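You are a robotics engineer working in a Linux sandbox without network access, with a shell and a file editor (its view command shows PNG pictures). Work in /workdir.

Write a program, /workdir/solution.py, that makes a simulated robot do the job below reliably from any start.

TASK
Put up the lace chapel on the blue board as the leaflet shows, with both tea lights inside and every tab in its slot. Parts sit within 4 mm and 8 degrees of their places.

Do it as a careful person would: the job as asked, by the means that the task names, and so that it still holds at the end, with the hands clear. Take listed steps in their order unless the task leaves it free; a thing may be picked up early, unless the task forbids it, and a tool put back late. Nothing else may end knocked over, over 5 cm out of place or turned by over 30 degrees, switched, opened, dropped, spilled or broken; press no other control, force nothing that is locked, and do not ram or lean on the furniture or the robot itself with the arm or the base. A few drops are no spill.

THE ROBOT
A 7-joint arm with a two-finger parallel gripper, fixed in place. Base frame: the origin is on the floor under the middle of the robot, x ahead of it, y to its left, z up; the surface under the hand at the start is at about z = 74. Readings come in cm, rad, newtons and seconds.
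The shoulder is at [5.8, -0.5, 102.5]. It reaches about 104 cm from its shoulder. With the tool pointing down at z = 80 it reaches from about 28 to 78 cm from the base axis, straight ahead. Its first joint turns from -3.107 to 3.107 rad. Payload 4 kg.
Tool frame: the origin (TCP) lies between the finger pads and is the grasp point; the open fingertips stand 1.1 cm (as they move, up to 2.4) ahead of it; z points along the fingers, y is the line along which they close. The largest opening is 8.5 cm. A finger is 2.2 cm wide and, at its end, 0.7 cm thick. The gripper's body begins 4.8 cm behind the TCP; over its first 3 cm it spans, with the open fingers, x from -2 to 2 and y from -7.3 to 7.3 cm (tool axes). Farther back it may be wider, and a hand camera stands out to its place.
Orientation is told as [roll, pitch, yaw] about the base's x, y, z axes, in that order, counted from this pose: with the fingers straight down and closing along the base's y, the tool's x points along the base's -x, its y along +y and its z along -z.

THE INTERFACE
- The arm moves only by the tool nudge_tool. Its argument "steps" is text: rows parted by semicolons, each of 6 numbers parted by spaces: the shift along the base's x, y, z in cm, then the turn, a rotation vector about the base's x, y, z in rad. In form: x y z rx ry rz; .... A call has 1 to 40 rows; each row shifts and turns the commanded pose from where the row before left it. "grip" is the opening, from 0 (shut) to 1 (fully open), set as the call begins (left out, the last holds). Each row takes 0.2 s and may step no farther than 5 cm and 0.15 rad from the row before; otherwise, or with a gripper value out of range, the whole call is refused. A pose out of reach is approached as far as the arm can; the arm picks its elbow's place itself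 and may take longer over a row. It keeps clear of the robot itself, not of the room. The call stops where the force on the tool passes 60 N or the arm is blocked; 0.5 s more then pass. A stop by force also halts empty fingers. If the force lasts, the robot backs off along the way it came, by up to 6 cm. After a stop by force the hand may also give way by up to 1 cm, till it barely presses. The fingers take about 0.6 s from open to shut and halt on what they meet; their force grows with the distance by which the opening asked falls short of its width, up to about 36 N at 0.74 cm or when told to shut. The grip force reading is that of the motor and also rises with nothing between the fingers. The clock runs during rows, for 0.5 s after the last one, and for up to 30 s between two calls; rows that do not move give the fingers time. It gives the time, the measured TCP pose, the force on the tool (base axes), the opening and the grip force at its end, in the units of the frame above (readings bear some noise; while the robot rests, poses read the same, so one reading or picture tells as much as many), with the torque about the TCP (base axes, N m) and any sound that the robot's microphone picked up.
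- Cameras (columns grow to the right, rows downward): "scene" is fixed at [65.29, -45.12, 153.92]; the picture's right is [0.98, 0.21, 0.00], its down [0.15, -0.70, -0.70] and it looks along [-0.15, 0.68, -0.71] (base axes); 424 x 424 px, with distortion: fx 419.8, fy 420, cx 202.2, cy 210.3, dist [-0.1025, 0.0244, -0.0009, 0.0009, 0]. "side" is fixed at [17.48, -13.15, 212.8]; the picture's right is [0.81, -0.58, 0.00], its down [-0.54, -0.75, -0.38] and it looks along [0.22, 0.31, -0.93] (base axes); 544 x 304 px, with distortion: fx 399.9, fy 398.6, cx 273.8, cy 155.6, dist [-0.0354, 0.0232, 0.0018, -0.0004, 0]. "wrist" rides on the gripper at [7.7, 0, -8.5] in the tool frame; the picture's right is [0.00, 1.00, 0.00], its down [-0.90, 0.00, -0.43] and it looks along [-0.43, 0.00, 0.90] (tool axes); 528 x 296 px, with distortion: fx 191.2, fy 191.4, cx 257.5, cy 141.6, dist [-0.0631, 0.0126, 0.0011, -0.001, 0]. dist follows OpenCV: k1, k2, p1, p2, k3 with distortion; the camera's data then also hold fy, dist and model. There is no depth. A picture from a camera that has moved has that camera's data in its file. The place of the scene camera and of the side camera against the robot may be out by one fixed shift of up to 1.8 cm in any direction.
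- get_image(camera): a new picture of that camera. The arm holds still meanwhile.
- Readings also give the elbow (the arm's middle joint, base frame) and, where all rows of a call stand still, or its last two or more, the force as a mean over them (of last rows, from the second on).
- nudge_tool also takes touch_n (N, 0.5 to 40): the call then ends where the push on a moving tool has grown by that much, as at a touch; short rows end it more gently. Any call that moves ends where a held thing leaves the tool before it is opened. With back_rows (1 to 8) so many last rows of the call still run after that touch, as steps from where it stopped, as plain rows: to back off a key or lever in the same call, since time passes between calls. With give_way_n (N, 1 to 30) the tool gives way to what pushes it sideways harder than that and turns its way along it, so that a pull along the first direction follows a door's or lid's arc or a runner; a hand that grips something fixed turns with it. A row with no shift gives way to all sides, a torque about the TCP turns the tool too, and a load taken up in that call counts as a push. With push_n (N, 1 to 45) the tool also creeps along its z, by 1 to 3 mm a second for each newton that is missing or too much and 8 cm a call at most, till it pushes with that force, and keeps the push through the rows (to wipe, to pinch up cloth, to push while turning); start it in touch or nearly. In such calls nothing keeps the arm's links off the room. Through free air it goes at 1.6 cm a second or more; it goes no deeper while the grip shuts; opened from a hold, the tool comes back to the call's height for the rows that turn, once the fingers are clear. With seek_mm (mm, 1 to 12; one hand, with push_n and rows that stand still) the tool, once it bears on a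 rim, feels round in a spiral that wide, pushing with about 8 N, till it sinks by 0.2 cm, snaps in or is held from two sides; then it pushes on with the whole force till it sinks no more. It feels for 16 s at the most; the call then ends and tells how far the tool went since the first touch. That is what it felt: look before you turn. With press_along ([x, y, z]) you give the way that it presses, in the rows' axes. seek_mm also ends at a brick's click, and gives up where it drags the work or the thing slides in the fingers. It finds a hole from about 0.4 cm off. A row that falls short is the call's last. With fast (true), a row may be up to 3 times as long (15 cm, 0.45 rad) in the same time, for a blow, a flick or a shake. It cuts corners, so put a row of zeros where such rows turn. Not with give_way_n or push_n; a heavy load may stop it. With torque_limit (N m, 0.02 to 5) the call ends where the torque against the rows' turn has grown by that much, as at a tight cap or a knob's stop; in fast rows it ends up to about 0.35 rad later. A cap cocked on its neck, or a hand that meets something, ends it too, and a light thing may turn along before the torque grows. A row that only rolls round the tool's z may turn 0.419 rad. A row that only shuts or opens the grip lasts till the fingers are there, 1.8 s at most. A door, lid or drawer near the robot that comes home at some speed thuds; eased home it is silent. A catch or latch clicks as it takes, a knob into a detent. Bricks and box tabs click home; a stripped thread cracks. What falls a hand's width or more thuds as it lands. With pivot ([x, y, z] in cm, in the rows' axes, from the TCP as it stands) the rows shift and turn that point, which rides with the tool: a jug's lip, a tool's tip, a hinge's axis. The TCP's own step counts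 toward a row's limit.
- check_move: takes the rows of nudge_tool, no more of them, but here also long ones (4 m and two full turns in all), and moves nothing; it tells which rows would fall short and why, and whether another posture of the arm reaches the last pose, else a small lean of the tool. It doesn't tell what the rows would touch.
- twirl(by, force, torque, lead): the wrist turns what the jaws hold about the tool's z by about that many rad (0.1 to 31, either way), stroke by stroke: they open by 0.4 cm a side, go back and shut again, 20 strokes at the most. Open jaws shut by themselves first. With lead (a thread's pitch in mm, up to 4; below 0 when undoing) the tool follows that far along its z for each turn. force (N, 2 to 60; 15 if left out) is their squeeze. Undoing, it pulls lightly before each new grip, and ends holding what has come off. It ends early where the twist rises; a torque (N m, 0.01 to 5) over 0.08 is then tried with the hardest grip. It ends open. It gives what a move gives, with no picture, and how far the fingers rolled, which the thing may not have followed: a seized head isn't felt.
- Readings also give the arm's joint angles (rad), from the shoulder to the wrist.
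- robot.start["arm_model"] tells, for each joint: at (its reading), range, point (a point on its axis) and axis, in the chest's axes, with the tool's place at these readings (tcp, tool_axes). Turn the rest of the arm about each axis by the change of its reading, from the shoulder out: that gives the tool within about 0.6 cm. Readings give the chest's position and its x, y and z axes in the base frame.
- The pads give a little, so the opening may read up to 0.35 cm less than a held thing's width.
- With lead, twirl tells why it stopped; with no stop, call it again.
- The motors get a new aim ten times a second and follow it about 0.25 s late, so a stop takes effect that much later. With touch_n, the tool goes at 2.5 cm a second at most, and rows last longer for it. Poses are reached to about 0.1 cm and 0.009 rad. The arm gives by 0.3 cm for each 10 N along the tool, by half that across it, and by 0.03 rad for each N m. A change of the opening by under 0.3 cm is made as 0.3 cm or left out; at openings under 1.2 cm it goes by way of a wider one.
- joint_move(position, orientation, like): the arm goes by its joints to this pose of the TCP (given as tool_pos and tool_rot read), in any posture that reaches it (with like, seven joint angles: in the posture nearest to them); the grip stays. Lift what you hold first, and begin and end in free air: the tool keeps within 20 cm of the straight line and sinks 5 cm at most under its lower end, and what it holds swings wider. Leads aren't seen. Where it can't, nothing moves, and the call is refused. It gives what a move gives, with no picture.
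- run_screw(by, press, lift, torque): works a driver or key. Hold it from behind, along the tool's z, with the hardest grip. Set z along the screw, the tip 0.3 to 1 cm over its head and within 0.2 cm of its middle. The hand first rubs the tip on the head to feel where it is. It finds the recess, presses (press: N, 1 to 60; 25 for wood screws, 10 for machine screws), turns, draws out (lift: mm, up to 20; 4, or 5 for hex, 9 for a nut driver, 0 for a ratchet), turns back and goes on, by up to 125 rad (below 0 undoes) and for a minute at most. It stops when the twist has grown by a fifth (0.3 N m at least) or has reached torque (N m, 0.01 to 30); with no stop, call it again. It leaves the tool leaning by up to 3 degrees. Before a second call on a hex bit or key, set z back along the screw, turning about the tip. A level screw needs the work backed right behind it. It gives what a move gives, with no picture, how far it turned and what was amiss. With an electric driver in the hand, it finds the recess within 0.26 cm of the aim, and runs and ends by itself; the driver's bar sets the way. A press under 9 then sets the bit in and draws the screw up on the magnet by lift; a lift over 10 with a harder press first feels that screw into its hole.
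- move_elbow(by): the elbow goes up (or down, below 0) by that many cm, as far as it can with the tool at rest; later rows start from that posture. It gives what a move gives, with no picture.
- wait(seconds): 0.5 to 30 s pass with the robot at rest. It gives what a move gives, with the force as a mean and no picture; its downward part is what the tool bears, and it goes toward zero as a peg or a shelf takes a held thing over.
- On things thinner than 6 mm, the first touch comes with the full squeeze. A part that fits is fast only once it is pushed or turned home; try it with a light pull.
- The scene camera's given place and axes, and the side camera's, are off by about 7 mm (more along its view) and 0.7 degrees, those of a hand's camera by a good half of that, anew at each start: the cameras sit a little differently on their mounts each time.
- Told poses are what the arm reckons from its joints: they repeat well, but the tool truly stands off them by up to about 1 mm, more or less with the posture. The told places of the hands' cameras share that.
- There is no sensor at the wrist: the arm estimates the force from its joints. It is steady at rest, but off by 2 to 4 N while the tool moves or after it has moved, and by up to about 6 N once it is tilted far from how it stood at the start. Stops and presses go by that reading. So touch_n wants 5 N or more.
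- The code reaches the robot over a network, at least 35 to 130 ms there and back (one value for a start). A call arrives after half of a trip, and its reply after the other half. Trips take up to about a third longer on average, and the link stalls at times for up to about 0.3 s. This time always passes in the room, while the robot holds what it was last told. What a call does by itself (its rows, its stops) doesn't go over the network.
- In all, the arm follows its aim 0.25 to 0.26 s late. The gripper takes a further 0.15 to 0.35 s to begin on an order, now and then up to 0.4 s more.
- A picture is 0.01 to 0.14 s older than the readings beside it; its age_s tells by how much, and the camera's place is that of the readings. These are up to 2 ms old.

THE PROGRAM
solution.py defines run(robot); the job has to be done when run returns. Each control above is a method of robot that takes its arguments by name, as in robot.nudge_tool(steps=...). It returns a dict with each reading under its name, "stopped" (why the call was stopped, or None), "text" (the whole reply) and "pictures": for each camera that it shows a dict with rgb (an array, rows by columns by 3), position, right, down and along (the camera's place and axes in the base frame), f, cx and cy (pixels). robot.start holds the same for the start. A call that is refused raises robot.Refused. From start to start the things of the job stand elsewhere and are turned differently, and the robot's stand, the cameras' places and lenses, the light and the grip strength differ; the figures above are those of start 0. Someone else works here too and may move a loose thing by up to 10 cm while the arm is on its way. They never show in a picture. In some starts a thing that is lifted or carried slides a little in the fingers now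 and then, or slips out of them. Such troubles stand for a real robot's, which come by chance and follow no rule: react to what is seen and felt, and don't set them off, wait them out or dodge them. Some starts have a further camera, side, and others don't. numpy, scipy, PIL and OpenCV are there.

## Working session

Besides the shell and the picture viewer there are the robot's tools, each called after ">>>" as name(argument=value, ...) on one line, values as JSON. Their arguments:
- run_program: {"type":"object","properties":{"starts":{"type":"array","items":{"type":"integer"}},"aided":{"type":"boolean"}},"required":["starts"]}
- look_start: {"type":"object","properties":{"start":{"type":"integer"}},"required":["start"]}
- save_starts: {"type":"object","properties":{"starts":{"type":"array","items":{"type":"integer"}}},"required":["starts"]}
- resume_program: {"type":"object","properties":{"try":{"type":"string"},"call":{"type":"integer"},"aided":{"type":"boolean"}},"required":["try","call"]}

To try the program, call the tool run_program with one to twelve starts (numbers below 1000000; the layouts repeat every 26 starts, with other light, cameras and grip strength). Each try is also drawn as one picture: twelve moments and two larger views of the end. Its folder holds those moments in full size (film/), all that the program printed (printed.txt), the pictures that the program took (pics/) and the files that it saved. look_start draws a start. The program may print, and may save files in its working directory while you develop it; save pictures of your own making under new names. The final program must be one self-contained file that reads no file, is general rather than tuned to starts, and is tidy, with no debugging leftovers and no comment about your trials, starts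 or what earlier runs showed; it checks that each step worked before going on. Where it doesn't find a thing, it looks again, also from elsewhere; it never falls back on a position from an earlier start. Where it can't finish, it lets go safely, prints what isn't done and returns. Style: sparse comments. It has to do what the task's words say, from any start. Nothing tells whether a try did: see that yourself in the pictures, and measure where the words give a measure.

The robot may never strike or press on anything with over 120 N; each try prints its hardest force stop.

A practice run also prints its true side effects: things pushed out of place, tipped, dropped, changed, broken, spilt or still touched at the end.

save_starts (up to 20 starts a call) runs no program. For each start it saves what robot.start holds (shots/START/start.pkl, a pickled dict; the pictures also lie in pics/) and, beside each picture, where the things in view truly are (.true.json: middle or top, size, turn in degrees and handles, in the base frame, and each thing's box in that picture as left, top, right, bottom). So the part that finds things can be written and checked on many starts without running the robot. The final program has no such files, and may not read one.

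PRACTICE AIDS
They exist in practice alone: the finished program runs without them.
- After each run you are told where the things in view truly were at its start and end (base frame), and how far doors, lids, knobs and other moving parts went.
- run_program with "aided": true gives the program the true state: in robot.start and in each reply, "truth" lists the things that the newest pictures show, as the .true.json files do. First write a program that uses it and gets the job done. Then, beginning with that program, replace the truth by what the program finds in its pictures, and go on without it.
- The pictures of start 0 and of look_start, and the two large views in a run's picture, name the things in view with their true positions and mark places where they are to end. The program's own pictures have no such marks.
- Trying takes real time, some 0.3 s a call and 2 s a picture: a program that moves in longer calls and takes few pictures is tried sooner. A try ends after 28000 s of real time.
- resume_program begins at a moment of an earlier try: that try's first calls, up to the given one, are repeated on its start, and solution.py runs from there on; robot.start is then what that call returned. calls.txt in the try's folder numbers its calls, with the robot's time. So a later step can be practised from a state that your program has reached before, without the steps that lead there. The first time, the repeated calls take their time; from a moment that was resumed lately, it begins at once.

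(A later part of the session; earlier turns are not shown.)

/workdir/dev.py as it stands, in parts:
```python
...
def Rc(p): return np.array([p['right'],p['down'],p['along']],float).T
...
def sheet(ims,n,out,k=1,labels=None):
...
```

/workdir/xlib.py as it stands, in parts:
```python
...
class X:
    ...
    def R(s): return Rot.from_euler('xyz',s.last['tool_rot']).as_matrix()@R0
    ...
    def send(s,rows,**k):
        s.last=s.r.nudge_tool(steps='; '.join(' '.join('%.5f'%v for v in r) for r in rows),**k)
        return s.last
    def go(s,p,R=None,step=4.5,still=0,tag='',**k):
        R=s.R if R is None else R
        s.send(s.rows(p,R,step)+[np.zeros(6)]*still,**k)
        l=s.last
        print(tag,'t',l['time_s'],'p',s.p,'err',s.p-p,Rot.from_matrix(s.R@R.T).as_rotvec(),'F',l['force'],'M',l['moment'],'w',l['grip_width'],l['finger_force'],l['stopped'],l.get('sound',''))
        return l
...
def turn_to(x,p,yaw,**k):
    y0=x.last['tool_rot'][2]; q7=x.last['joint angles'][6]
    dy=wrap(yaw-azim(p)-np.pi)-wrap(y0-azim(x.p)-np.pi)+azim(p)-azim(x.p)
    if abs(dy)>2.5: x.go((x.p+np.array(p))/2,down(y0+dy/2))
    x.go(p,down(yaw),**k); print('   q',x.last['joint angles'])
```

```bash
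cd /workdir; cat runs/*_start7/printed.txt | cut -c1-170 | head -70
```

```text
 t 0.9 p [ 20.36  41.71 107.15] err [-0.05 -0.03  0.02] [0.002 0.    0.   ] F [-2.3, 0.2, -1.8] M [-0.03, -0.53, -0.05] w 8.51 0.1 None 
 t 4.2 p [ 36.2   16.82 114.57] err [ 0.02  -0.035 -0.005] [ 0.     0.    -0.002] F [-2.5, -0.8, -1.5] M [0.15, -0.48, -0.12] w 8.51 0.0 None 
 t 7.1 p [ 52.04  -7.98 121.94] err [ 0.04  0.02 -0.06] [0.001 0.004 0.002] F [-2.7, -0.1, -0.1] M [0.02, -0.32, -0.06] w 8.51 0.0 None 
   q [0.194, 0.492, 0.873, 0.749, -0.415, 2.028, 0.429]
 t 9.1 p [ 52.04  -7.92 121.97] err [0.   0.06 0.03] [ 0.001 -0.003  0.004] F [-2.9, -0.6, 0.4] M [0.13, -0.33, -0.11] w 2.07 0.1 None 
 t 11.0 p [ 52.04  -7.92 121.97] err [0. 0. 0.] [0. 0. 0.] F [-2.8, -0.5, 0.4] M [0.13, -0.33, -0.1] w 0.0 18.4 None 
 t 14.0 p [ 52.11  -8.01 121.97] err [ 0.11 -0.01 -0.03] [-0.    -0.004 -0.008] F [-5.6, -0.1, -2.6] M [-0.01, -0.88, -0.11] w 0.0 18.0 None 
   q [0.257, 0.522, 1.065, 0.757, -0.515, 2.049, -1.091]
 t 16.6 p [45.28 23.96 92.01] err [-0.003 -0.076  0.01 ] [-0.009  0.002  0.002] F [-1.7, -1.0, -0.8] M [0.01, -0.31, 0.02] w 8.51 0.1 None 
   q [1.131, 0.609, 0.922, 1.672, -0.52, 1.131, -1.812]
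 t 17.9 p [45.5  25.3  82.99] err [-0.018 -0.066 -0.01 ] [ 0.003  0.002 -0.   ] F [-1.8, -2.9, -0.5] M [0.39, -0.22, -0.04] w 8.51 0.1 None 
   q [1.077, 0.754, 0.822, 1.752, -0.675, 0.942, -1.716]
 t 19.7 p [47.13 24.47 92.1 ] err [0.053 0.036 0.1  ] [0.006 0.003 0.001] F [-3.4, -0.7, -1.4] M [-0.06, -0.63, 0.03] w 8.51 0.0 None 
   q [0.967, 0.578, 0.688, 1.609, -0.407, 1.101, -1.129]
 t 20.9 p [46.29 25.59 82.89] err [-0.012  0.05  -0.11 ] [-0.005 -0.001 -0.002] F [-2.4, -1.7, -0.8] M [0.11, -0.42, 0.11] w 8.51 0.1 None 
   q [0.967, 0.714, 0.632, 1.721, -0.518, 0.881, -1.075]
 t 22.7 p [48.05 25.93 92.09] err [-0.014 -0.053  0.09 ] [ 0.003 -0.002  0.005] F [-2.1, -1.6, -0.6] M [0.16, -0.32, 0.08] w 8.51 0.1 None 
   q [0.843, 0.571, 0.468, 1.548, -0.281, 1.087, -0.478]
 t 23.9 p [46.74 26.28 82.96] err [ 0.006  0.062 -0.04 ] [-0.002  0.006 -0.003] F [-2.6, -1.0, -0.1] M [0.0, -0.51, -0.02] w 8.51 0.1 None 
   q [0.845, 0.689, 0.433, 1.681, -0.361, 0.859, -0.436]
 t 25.7 p [47.72 27.76 92.07] err [ 0.054 -0.017  0.07 ] [-0.001 -0.003  0.002] F [-2.5, -0.6, 0.3] M [-0.1, -0.52, -0.13] w 8.51 0.1 None 
   q [0.742, 0.565, 0.248, 1.515, -0.147, 1.077, 0.152]
 t 26.9 p [46.41 27.03 82.87] err [-0.15   0.028 -0.13 ] [0.004 0.003 0.002] F [-2.0, -0.3, -2.1] M [0.05, -0.42, -0.03] w 8.51 0.0 None 
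   q [0.733, 0.668, 0.232, 1.677, -0.204, 0.819, 0.202]
 t 28.7 p [46.16 28.78 92.11] err [0.043 0.016 0.11 ] [-0.    -0.002  0.   ] F [-3.7, -1.9, -1.4] M [0.22, -0.49, -0.11] w 8.51 0.2 None 
   q [0.639, 0.548, 0.03, 1.532, -0.016, 1.059, 0.791]
 t 30.1 p [45.83 27.46 82.94] err [-0.052  0.026 -0.06 ] [ 0.     0.    -0.002] F [-2.4, 0.4, -1.9] M [-0.13, -0.43, -0.07] w 8.51 0.1 None 
   q [0.63, 0.66, 0.045, 1.681, -0.038, 0.803, 0.826]
 t 31.9 p [44.35 28.32 92.06] err [ 0.027 -0.046  0.06 ] [ 0.003 -0.004 -0.002] F [-3.2, -0.7, -2.3] M [-0.1, -0.44, -0.05] w 8.51 0.1 None 
   q [0.508, 0.524, -0.19, 1.595, 0.112, 1.03, 1.45]
 t 33.3 p [45.11 27.26 82.94] err [ 0.012 -0.    -0.06 ] [-0.007  0.003 -0.003] F [-3.0, -1.5, -1.2] M [0.11, -0.35, 0.04] w 8.51 0.0 None 
   q [0.496, 0.663, -0.175, 1.691, 0.152, 0.808, 1.438]
 t 35.1 p [43.3  26.81 91.98] err [-0.036 -0.007 -0.02 ] [0.003 0.004 0.004] F [-1.4, -1.7, -2.0] M [0.27, -0.23, -0.06] w 8.51 0.1 None 
   q [0.342, 0.52, -0.415, 1.646, 0.232, 1.026, 2.142]
 t 36.3 p [44.7 26.7 83. ] err [0.034 0.118 0.   ] [0.003 0.005 0.001] F [-1.8, -1.5, -2.5] M [0.03, -0.25, -0.05] w 8.51 0.0 None 
   q [0.358, 0.675, -0.37, 1.716, 0.311, 0.812, 2.096]
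 t 40.3 p [45.75 26.35 86.12] err [ 0.05 -0.05  0.12] [-0.002  0.007  0.002] F [-2.3, 0.0, -1.5] M [0.0, -0.5, 0.0] w 0.0 18.0 None 
   q [0.757, 0.606, 0.272, 1.674, -0.201, 0.897, 0.208]
corr t 41.0 p [45.71 26.34 85.95] err [ 0.01 -0.06 -0.05] [ 0.001 -0.002 -0.   ] F [-2.6, -0.3, -1.5] M [0.04, -0.46, -0.03] w 0.0 17.4 None 
corr t 41.8 p [45.68 26.43 86.04] err [-0.02  0.03  0.04] [ 0.001 -0.002 -0.   ] F [-2.2, 0.4, -1.3] M [-0.19, -0.38, -0.05] w 0.0 18.2 None 
corr t 42.5 p [45.73 26.34 85.95] err [ 0.03 -0.06 -0.05] [ 0.001 -0.002 -0.   ] F [-3.0, 0.2, -1.2] M [-0.12, -0.53, -0.02] w 0.0 17.8 None 
corr t 43.3 p [45.7  26.44 86.05] err [0.   0.04 0.05] [ 0.001 -0.002 -0.   ] F [-2.9, -0.5, -1.6] M [0.08, -0.45, 0.02] w 0.0 17.8 None 
corr t 44.0 p [45.68 26.42 85.94] err [-0.02  0.02 -0.06] [-0.002  0.007 -0.   ] F [-3.3, -0.3, -1.5] M [-0.08, -0.6, 0.06] w 0.0 18.0 None 
zero [45.68 26.41 85.93] [-0.003, -0.007, -2.531] [-3.3, -0.3, -1.7]
zero [45.68 26.41 85.93] [-0.003, -0.007, -2.531] [-3.1, -0.4, -1.4]
zero [45.69 26.42 85.93] [-0.003, -0.007, -2.531] [-3.1, -0.3, -1.5]
wait [45.68 26.42 85.93] [-0.003, -0.007, -2.531] [-3.1, -0.2, -1.6]
wait [45.68 26.42 85.93] [-0.003, -0.007, -2.531] [-3.0, -0.2, -1.6]
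wait [45.68 26.42 85.93] [-0.003, -0.007, -2.531] [-3.3, -0.2, -1.5]
[0.03, 0, 0, 0, 0, 0] [45.68 26.41 85.93] [-0.003, -0.007, -2.531] [-3.2, -0.3, -1.5] [-0.08, -0.59, 0.05] [0.759, 0.609, 0.271, 1.676, -0.202, 0.892, 0.204]
[0.03, 0, 0, 0, 0, 0] [45.68 26.42 85.93] [-0.003, -0.007, -2.531] [-3.2, -0.3, -1.6] [-0.1, -0.59, 0.06] [0.759, 0.609, 0.271, 1.676, -0.202, 0.892, 0.204]
[0.03, 0, 0, 0, 0, 0] [45.68 26.42 85.93] [-0.003, -0.007, -2.531] [-3.1, -0.2, -1.5] [-0.07, -0.59, 0.07] [0.759, 0.609, 0.271, 1.676, -0.202, 0.892, 0.204]
[0.03, 0, 0, 0, 0, 0] [45.83 26.37 85.95] [-0.003, -0.007, -2.531] [-2.7, 0.0, -0.7] [-0.15, -0.41, -0.05] [0.756, 0.609, 0.271, 1.674, -0.202, 0.894, 0.208]
[0.03, 0, 0, 0, 0, 0] [45.82 26.38 85.94] [-0.003, -0.007, -2.531] [-2.5, 0.2, -0.7] [-0.17, -0.4, -0.04] [0.756, 0.609, 0.271, 1.674, -0.202, 0.894, 0.208]
[0.03, 0, 0, 0, 0, 0] [45.82 26.38 85.94] [-0.003, -0.007, -2.531] [-2.7, 0.1, -0.8] [-0.18, -0.42, -0.07] [0.756, 0.609, 0.271, 1.674, -0.202, 0.894, 0.208]
[0.03, 0, 0, 0, 0, 0] [45.93 26.39 85.99] [-0.003, -0.005, -2.531] [-2.2, -0.3, -0.7] [-0.1, -0.37, -0.11] [0.754, 0.611, 0.271, 1.67, -0.202, 0.895, 0.208]
[0.03, 0, 0, 0, 0, 0] [45.88 26.38 85.99] [-0.003, -0.007, -2.531] [-2.4, -0.1, -0.5] [-0.08, -0.43, -0.16] [0.756, 0.611, 0.271, 1.67, -0.201, 0.895, 0.206]
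[0, 0.03, 0, 0, 0, 0] [45.88 26.38 85.99] [-0.003, -0.007, -2.531] [-2.5, 0.0, -0.5] [-0.07, -0.45, -0.14] [0.756, 0.611, 0.271, 1.67, -0.201, 0.895, 0.206]
[0, 0.03, 0, 0, 0, 0] [45.88 26.38 85.99] [-0.003, -0.007, -2.531] [-2.4, -0.1, -0.5] [-0.08, -0.41, -0.13] [0.756, 0.611, 0.271, 1.67, -0.201, 0.895, 0.206]
[0, 0.03, 0, 0, 0, 0] [45.86 26.48 85.99] [-0.003, -0.007, -2.531] [-1.7, -0.6, -1.5] [0.04, -0.26, -0.16] [0.757, 0.611, 0.271, 1.669, -0.201, 0.895, 0.204]
[0, 0.03, 0, 0, 0, 0] [45.86 26.46 85.98] [-0.003, -0.007, -2.531] [-1.7, -0.6, -1.4] [0.04, -0.26, -0.15] [0.757, 0.611, 0.271, 1.669, -0.201, 0.895, 0.204]
[0, 0.03, 0, 0, 0, 0] [45.86 26.46 85.99] [-0.003, -0.007, -2.531] [-1.7, -0.6, -1.5] [0.03, -0.26, -0.17] [0.757, 0.611, 0.271, 1.669, -0.201, 0.895, 0.204]
[0, 0.03, 0, 0, 0, 0] [45.92 26.61 85.99] [-0.003, -0.007, -2.531] [-1.6, -0.2, -1.7] [-0.16, -0.39, -0.07] [0.757, 0.613, 0.271, 1.665, -0.201, 0.899, 0.202]
[0, 0.03, 0, 0, 0, 0] [45.92 26.6  85.99] [-0.003, -0.007, -2.531] [-1.6, -0.3, -1.8] [-0.14, -0.36, -0.07] [0.757, 0.613, 0.271, 1.665, -0.201, 0.899, 0.202]
[0, 0.03, 0, 0, 0, 0] [45.92 26.6  85.99] [-0.003, -0.007, -2.531] [-1.6, -0.2, -1.7] [-0.15, -0.36, -0.09] [0.757, 0.613, 0.271, 1.665, -0.202, 0.899, 0.202]
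[0, 0, -0.2, 0, 0, 0] [45.92 26.6  85.75] [-0.003, -0.007, -2.531] [-1.6, -0.7, -0.7] [-0.03, -0.33, 0.03] [0.757, 0.616, 0.269, 1.667, -0.202, 0.894, 0.204]
[0, 0, -0.2, 0, 0, 0] [45.94 26.61 85.52] [-0.003, -0.007, -2.531] [-1.8, -0.3, -0.7] [-0.2, -0.28, -0.01] [0.756, 0.62, 0.267, 1.669, -0.204, 0.888, 0.204]
[0, 0, -0.2, 0, 0, 0] [45.91 26.61 85.33] [-0.003, -0.007, -2.531] [-1.4, -0.6, -1.3] [-0.16, -0.21, -0.16] [0.756, 0.623, 0.267, 1.672, -0.204, 0.881, 0.206]
[0, 0, -0.2, 0, 0, 0] [45.91 26.61 85.11] [-0.003, -0.007, -2.531] [-2.2, -1.2, -0.7] [-0.01, -0.19, -0.07] [0.754, 0.627, 0.265, 1.674, -0.206, 0.876, 0.206]
[0, 0, -0.2, 0, 0, 0] [45.9  26.59 85.05] [-0.003, -0.007, -2.531] [-2.3, -0.6, -0.4] [-0.06, -0.31, -0.01] [0.754, 0.628, 0.265, 1.676, -0.206, 0.873, 0.208]
```

```bash
cd /workdir; python3 -c "
from dev import *
P=pickle.load(open('runs/005_start7/pics.pkl','rb'))
sheet([p['rgb'] for p in P if p['tag']=='hand'],2,'v/a.png',2)
sheet([p['rgb'] for p in P if p['tag'] in ('board','fingers')][:9],3,'v/b.png',1.25)
for p in P:
    if p['tag']=='m': print(p['position'],p['along'],p['right'])
"
cat > body.py <<'E'
def run(robot):
    x=X(robot)
    rng=np.random.default_rng(0)
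    x.go(x.p+[0,0,3])
    turn_to(x,[50,20,95],np.radians(215))
    log=[]
    def mv(d,n=1,still=0,**k):
        d=np.array(d,float); x.send([d/n]*n+[np.zeros(6)]*still,**k); l=x.last
        log.append((d,x.p,x.R,l['force'],l['moment'],l['joint angles']))
    mv(np.zeros(6))
    for i in range(6):
        mv([1,0,0,0,0,0]);mv([-1,0,0,0,0,0])
    for i in range(6):
        d=np.r_[rng.normal(size=3),0,0,0]; mv(d);mv(-d)
    for i in range(6):
        d=np.r_[rng.normal(size=3),0,0,0]; mv(d,8,3);mv(-d,8,3)
    for i in range(6):
        d=np.r_[0,0,0,rng.normal(size=3)*.03]; mv(d);mv(-d)
    for i in range(40): mv([0.02,0,0,0,0,0])
    for i in range(30): mv([0,0,0,0,0,0.0015])
    for i in range(20): mv([0,0,-0.25,0,0,0],touch_n=6)
    pickle.dump(log,open('log.pkl','wb'))
E
cat xlib.py body.py > solution.py
```

```text
[51.96 30.93 94.34] [-0.3593 -0.2476 -0.8997] [ 0.5726 -0.8199 -0.003 ]
[51.96 30.92 94.33] [-0.3593 -0.2476 -0.8998] [ 0.5725 -0.82   -0.003 ]
[51.96 30.92 94.33] [-0.3593 -0.2476 -0.8998] [ 0.5725 -0.8199 -0.003 ]
```

View /workdir/v/a.png

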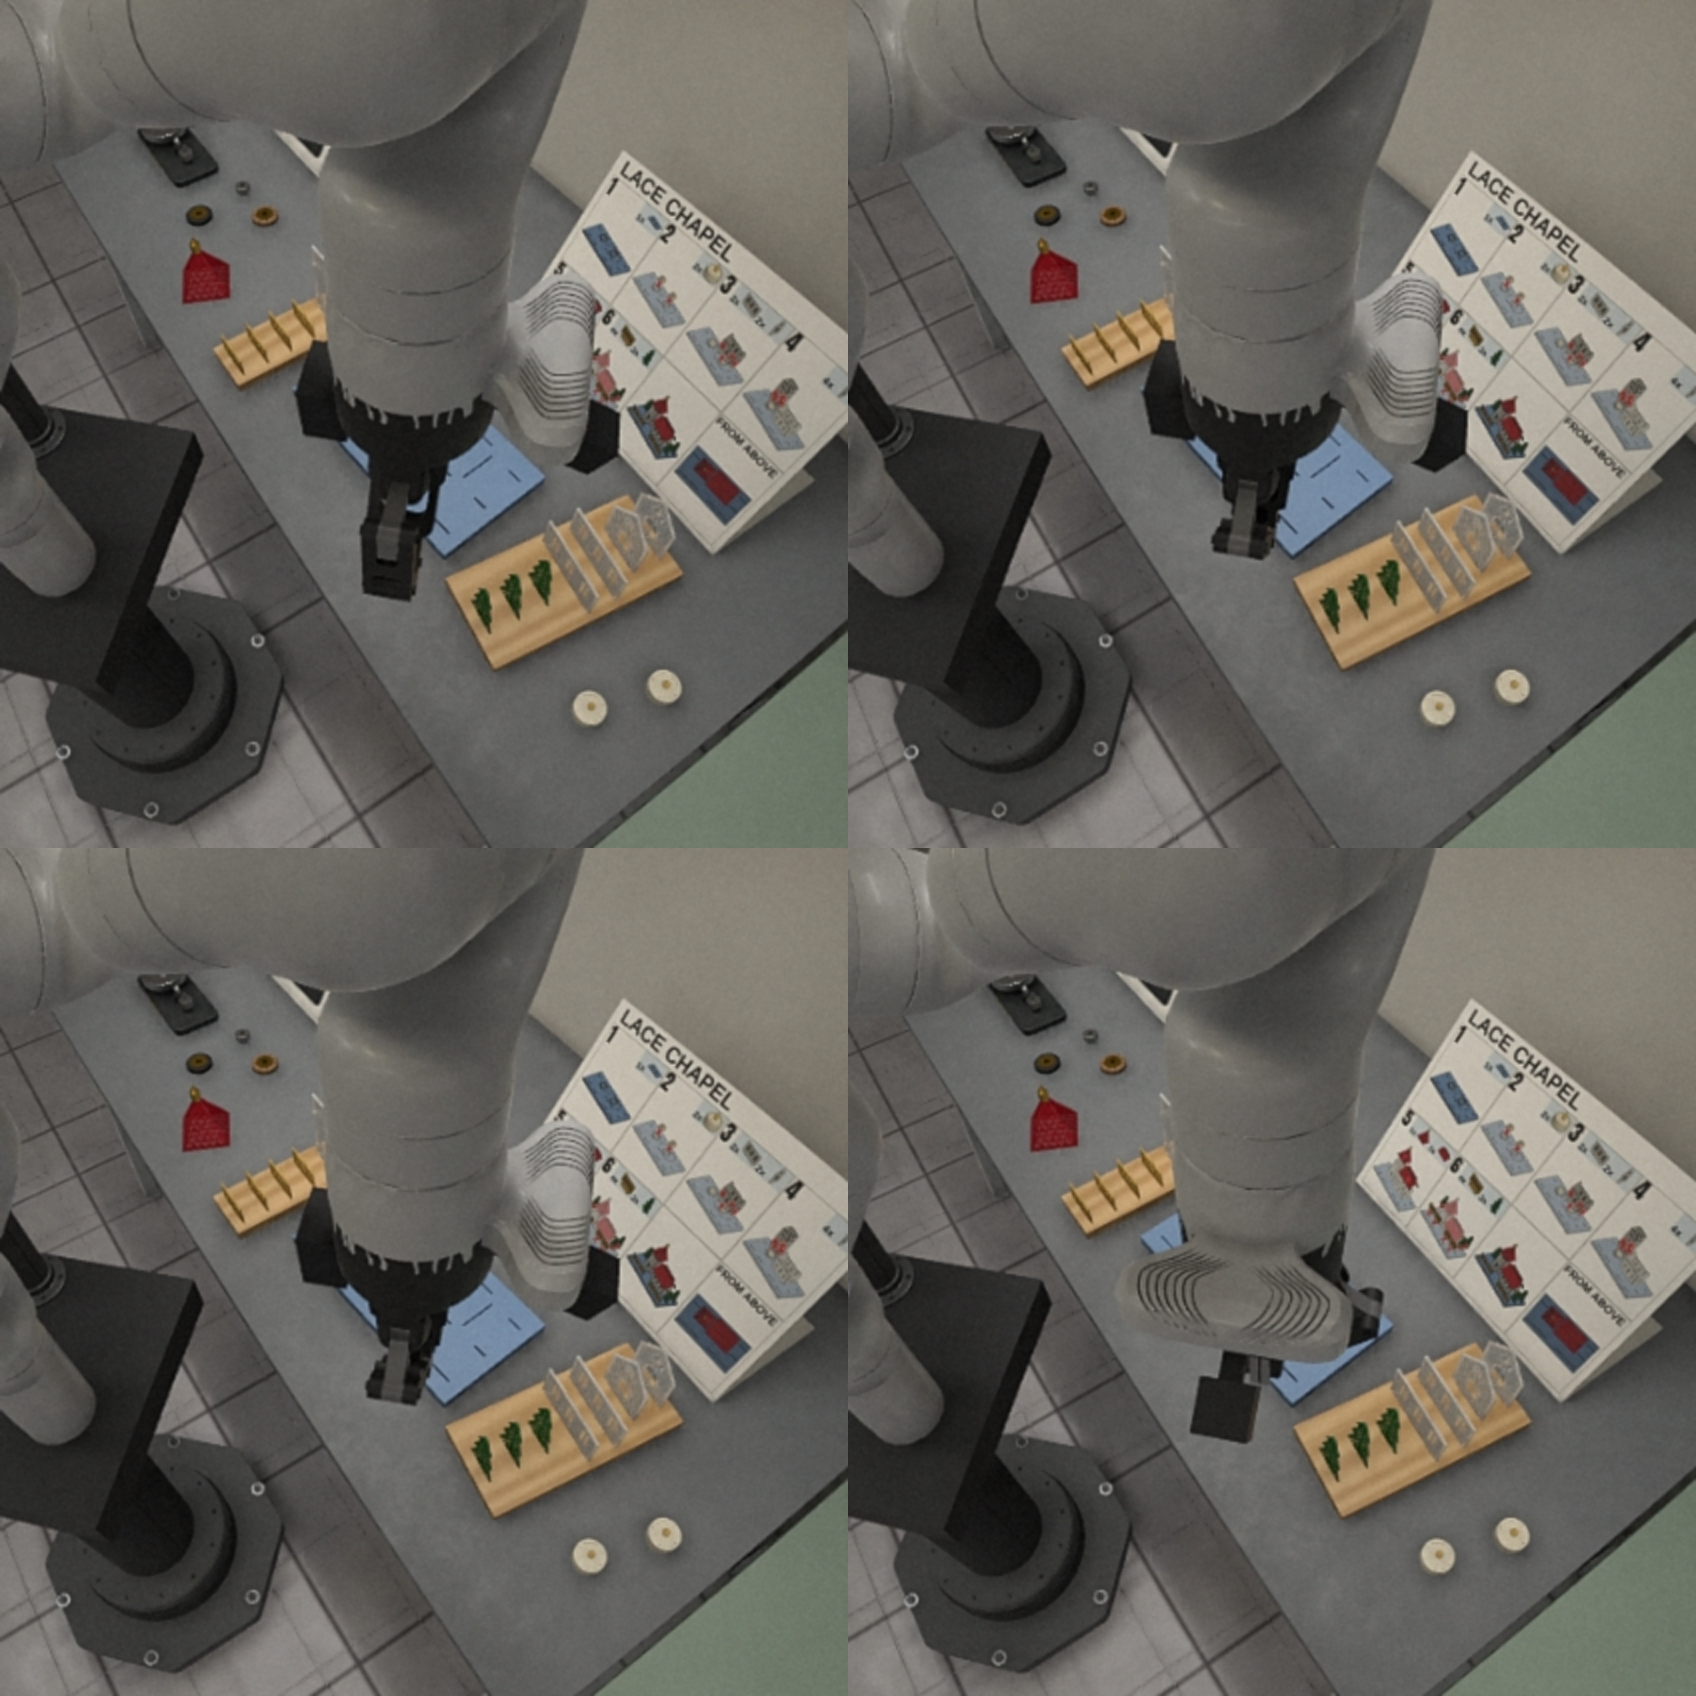

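View /workdir/v/b.png

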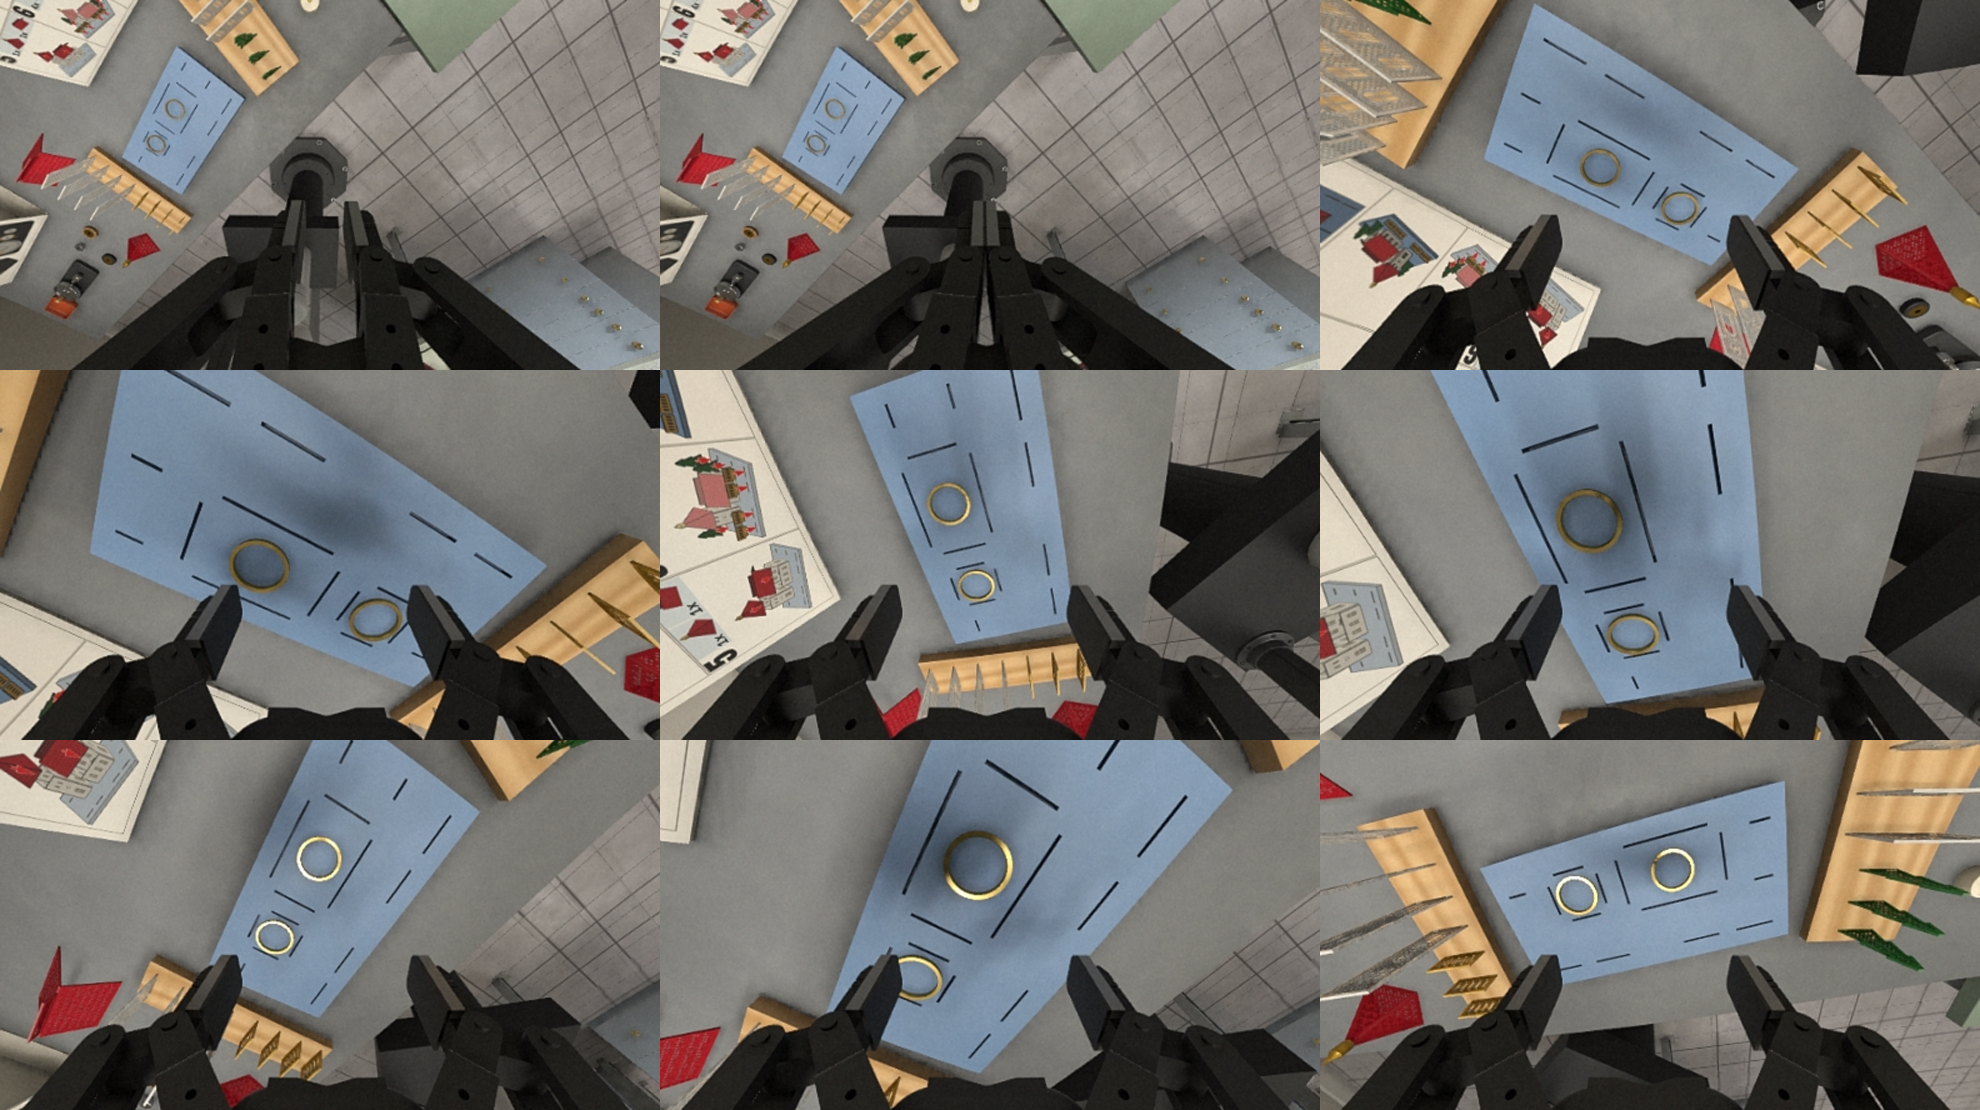

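>>> run_program(starts=[7], aided=true)

```text
start 7: the program ran to its end; ended at 135 s after 142 calls; force stops 0; side effects: none; picture: runs/006_start7/film.png
truly, at the start (base frame, cm): blue slotted board middle [45.7, 26.4, 75.1], turned -40.0 degrees; lace fence middle [18.8, 32.9, 76.8], turned -45.0 degrees; lace fence middle [21.4, 35.6, 76.8], turned -45.0 degrees; lace fence middle [24.1, 38.3, 76.8], turned -45.0 degrees; lace fence middle [26.8, 41.0, 76.8], turned -45.0 degrees; tall lace wall middle [29.5, 43.8, 81.1], turned -45.0 degrees; tall lace wall middle [32.2, 46.5, 81.1], turned -45.0 degrees; tall lace wall middle [34.9, 49.2, 81.1], turned -45.0 degrees; tall lace wall middle [37.5, 51.9, 81.1], turned -45.0 degrees; lace fir middle [58.0, 2.8, 79.2], turned -53.0 degrees; lace fir middle [61.1, 5.1, 79.2], turned -53.0 degrees; lace fir middle [64.1, 7.4, 79.2], turned -53.0 degrees; long lace wall middle [67.2, 9.6, 77.9], turned -53.0 degrees; long lace wall middle [70.2, 11.9, 77.9], turned -53.0 degrees; lace gable middle [73.3, 14.2, 79.9], turned -53.0 degrees; lace gable middle [76.3, 16.4, 79.9], turned -53.0 degrees
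truly, at the end (base frame, cm): blue slotted board middle [45.7, 26.4, 75.1], turned -40.0 degrees; lace fence middle [18.8, 32.9, 76.8], turned -45.0 degrees; lace fence middle [21.4, 35.6, 76.8], turned -45.0 degrees; lace fence middle [24.1, 38.3, 76.8], turned -45.0 degrees; lace fence middle [26.8, 41.0, 76.8], turned -45.0 degrees; tall lace wall middle [29.5, 43.8, 81.1], turned -45.0 degrees; tall lace wall middle [32.2, 46.5, 81.1], turned -45.0 degrees; tall lace wall middle [34.9, 49.2, 81.1], turned -45.0 degrees; tall lace wall middle [37.5, 51.9, 81.1], turned -45.0 degrees; lace fir middle [58.0, 2.8, 79.2], turned -53.0 degrees; lace fir middle [61.1, 5.1, 79.2], turned -53.0 degrees; lace fir middle [64.1, 7.4, 79.2], turned -53.0 degrees; long lace wall middle [67.2, 9.6, 77.9], turned -53.0 degrees; long lace wall middle [70.2, 11.9, 77.9], turned -53.0 degrees; lace gable middle [73.3, 14.2, 79.9], turned -53.0 degrees; lace gable middle [76.3, 16.4, 79.9], turned -53.0 degrees
 t 1.2 p [ 20.38  41.75 102.14] err [-0.03  0.01  0.01] [0. 0. 0.] F [-4.1, 0.6, -0.6] M [-0.13, -0.55, -0.03] w 8.51 0.1 None 
 t 3.8 p [35.2  30.82 98.5 ] err [ 0.01  -0.055 -0.07 ] [0.001 0.007 0.   ] F [-2.0, -0.9, -0.4] M [0.13, -0.25, -0.13] w 8.51 0.0 None 
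 t 6.3 p [49.97 20.05 94.97] err [-0.03  0.05 -0.03] [-0.003  0.004 -0.001] F [-1.5, -0.4, -1.5] M [0.04, -0.27, -0.09] w 8.51 0.0 None 
   q [0.843, 0.552, 0.663, 1.534, -0.353, 1.183, 0.494]
```

```bash
cd /workdir; python3 -c "
from dev import *
from scipy.spatial.transform import Rotation as R
np.set_printoptions(precision=1,suppress=True,linewidth=200)
L=pickle.load(open('runs/006_start7/log.pkl','rb'))
c=np.cumsum([l[0] for l in L],0)
e=np.array([l[1] for l in L])-c[:,:3]; e-=e.mean(0)
w=np.array([R.from_matrix(l[2]@L[0][2].T).as_rotvec() for l in L])-c[:,3:]
for a,b in ((0,13),(13,25),(25,37),(37,49),(49,89),(89,119),(119,139)):
    print(a,b); print((e[a:b].T*100).round().astype(int)); 
    if a in (37,89,119): print((w[a:b].T*1000).round().astype(int))
print(np.array([l[3] for l in L[119:]]).T)
"
```

```text
0 13
[[ -6   3  -1  -2  -2  -2   1  -3  -1   4   2   1  -2]
 [  0   1   0  -3  -2   5  -4  -5   0  -3   0  -4   0]
 [ -5   0  -2  -3  -1  -3  -6   1   1  -1  -5 -10  -4]]
13 25
[[-2  1  0  5 -5  4  1 -1 -2 -1  1 -3]
 [ 2 -2 -4 -1 -2 -3 -2  3 -2  2  4 -5]
 [-1 -6  1 -2 -6  1 -6 -6  2  2 -5 -4]]
25 37
[[-6 -6 -2  0 -6  1  1 -1 -3 -1 -1  2]
 [-6  0  4  5 -2 -4  1 -3 -1  0  1  3]
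 [-9 -2 -3  2  3 -2  3 -3  0 -3 -7  0]]
37 49
[[ 3  2 -5  1 -4  5  1  2 -2  2  1 -5]
 [ 1  6 -4  0 -1 -5 -2 -3  4 -5  0  5]
 [ 1 -2 -4 -1 -3  1  4  1  0  1 -4  1]]
[[-2 -2 -2  0  0 -1 -2  0 -3  1  0 -2]
 [ 0  1  3 -2 -1 -3 -1 -1 -3 -3 -4  1]
 [-1  2 -1 -7 -4 -5  1 -5  0 -2 -5 -2]]
49 89
[[-4 -6 -8  1 -2 -4 -6 -7  3  0 -2 -4 -6  4  1 -1 -3 -5  4  1 -1 -3 -5  2  0 -2 -4 -6  4  1  0 -3 -4  1  0 -2 -4 -6  6  4]
 [ 0  0  0  2  2  2  2  2  5  5  5  5  5 -3 -4 -4 -4 -4 -1 -1 -1  0 -1 -1  0  0  0  0  2  3  3  3  3  2  3  3  3  3 -2 -1]
 [ 2  2  2  2  1  2  2  2  1  0  1  1  1  1  0  1  1  1  2  2  2  2  2  1  1  1  1  1  0  1  1  1  1  3  2  3  3  3  2  1]]
89 119
[[ 4  4  4  3  3  4  3  4  4  3  3  3  3  3  2  2  2  2  2  2  2  2  2  2  2  2  2  2  2  2]
 [-1 -1  0 -1 -1 -1 -1 -1 -1  0  0  0  0  0  2  2  2  2  2  2  3  2  2  3  2  2  3  3  3  3]
 [ 2  2  5  1  2  2  2  2  1  0  0  0  0  0 -1 -2 -2 -2 -2 -3 -1 -2 -2 -2 -2 -2 -1 -2 -2 -2]]
[[-2 -2 -3 -3 -3 -3 -3 -3 -2 -2 -2 -2 -2 -2 -2 -2 -2 -2 -2 -2 -2 -2 -2 -2 -2 -2 -2 -2 -2 -2]
 [ 1  1  0  0  0  0  0  0  1  1  1  1  1  1  1  1  1  1  1  1  1  1  1  1  1  1  1  1  1  1]
 [-4 -6  3 -1 -2 -4 -5 -7  1 -1 -2 -4 -5 -7  1 -1 -2 -4 -5  1  0 -2 -3 -5 -6  1  0 -2 -3 -5]]
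119 139
[[ 1  1  1  1  3  3  2  1  2  1  1 -1  0  4  3  3  0  1  3  5]
 [ 1  3  3  1  2  1 -1  0 -3 -2 -2 -4 -2 -2 -1 -2 -3 -4 -1  1]
 [ 0  1  1  0 -1 -1  0 -1 -3  2 -5 -1  2  1  0  0 -6 -1  3 -1]]
[[-2 -2 -2 -2 -2 -2 -2 -2 -2 -2 -2 -2 -2 -2 -2 -2 -2 -2 -2 -2]
 [ 1  1  1  1  1  1  1  1  1  1  1  1  1  1  1  1  1  1  1  1]
 [-5 -5 -5 -5 -5 -5 -5 -5 -5 -5 -5 -5 -5 -5 -5 -5 -5 -5 -5 -5]]
[[-2.6 -2.3 -2.9 -3.3 -3.5 -3.7 -3.5 -4.5 -3.8 -3.4 -3.  -3.2 -2.9 -3.2 -4.3 -4.2 -3.7 -3.  -1.5 -2.4]
 [-0.2 -0.3 -0.1 -0.1 -0.8 -2.  -1.6 -0.3 -0.6 -0.9 -0.2  0.7  0.8  1.   0.5  0.  -1.4 -1.4 -1.2 -1.4]
 [-2.5 -1.2 -0.2  0.9 -0.3 -0.9 -1.3 -2.5 -1.6 -1.8 -0.9 -0.8 -1.1 -1.  -1.4 -1.5 -0.5  0.1  0.2  0.1]]
```

```bash
cd /workdir; cat >> dev.py <<'E'
np.set_printoptions(precision=3,suppress=True,linewidth=200)
def proj(p,X):
    X=np.asarray(X,float); c=(X-np.array(p['position']))@Rc(p)
    x=c[...,0]/c[...,2];y=c[...,1]/c[...,2];k1,k2,p1,p2,k3=p['dist'];r=x*x+y*y;g=1+r*(k1+r*(k2+r*k3))
    return np.stack([(x*g+2*p1*x*y+p2*(r+2*x*x))*p['f']+p['cx'],(y*g+p1*(r+2*y*y)+2*p2*x*y)*p['fy']+p['cy']],-1)
def ortho(p,o,u,v,ur,vr,res):
    a,b=np.meshgrid(np.arange(ur[0],ur[1],1/res),np.arange(vr[1],vr[0],-1/res))
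    uv=proj(p,np.array(o)+a[...,None]*np.array(u)+b[...,None]*np.array(v)).astype(np.float32)
    return cv2.remap(p['rgb'],uv[...,0],uv[...,1],cv2.INTER_CUBIC)
def ax(deg): a=np.radians(deg); return np.array([np.cos(a),np.sin(a),0]),np.array([-np.sin(a),np.cos(a),0])
E
python3 -c "
from dev import *
P=[p for p in pickle.load(open('runs/005_start7/pics.pkl','rb')) if p['tag']=='board']
sheet([ortho(P[i],[45.7,26.4,76.0],*ax(-40),(-17,17),(-9.5,9.5),28) for i in (1,5,7,11)],2,'v/a.png')
"
```

```text
(no output)
```

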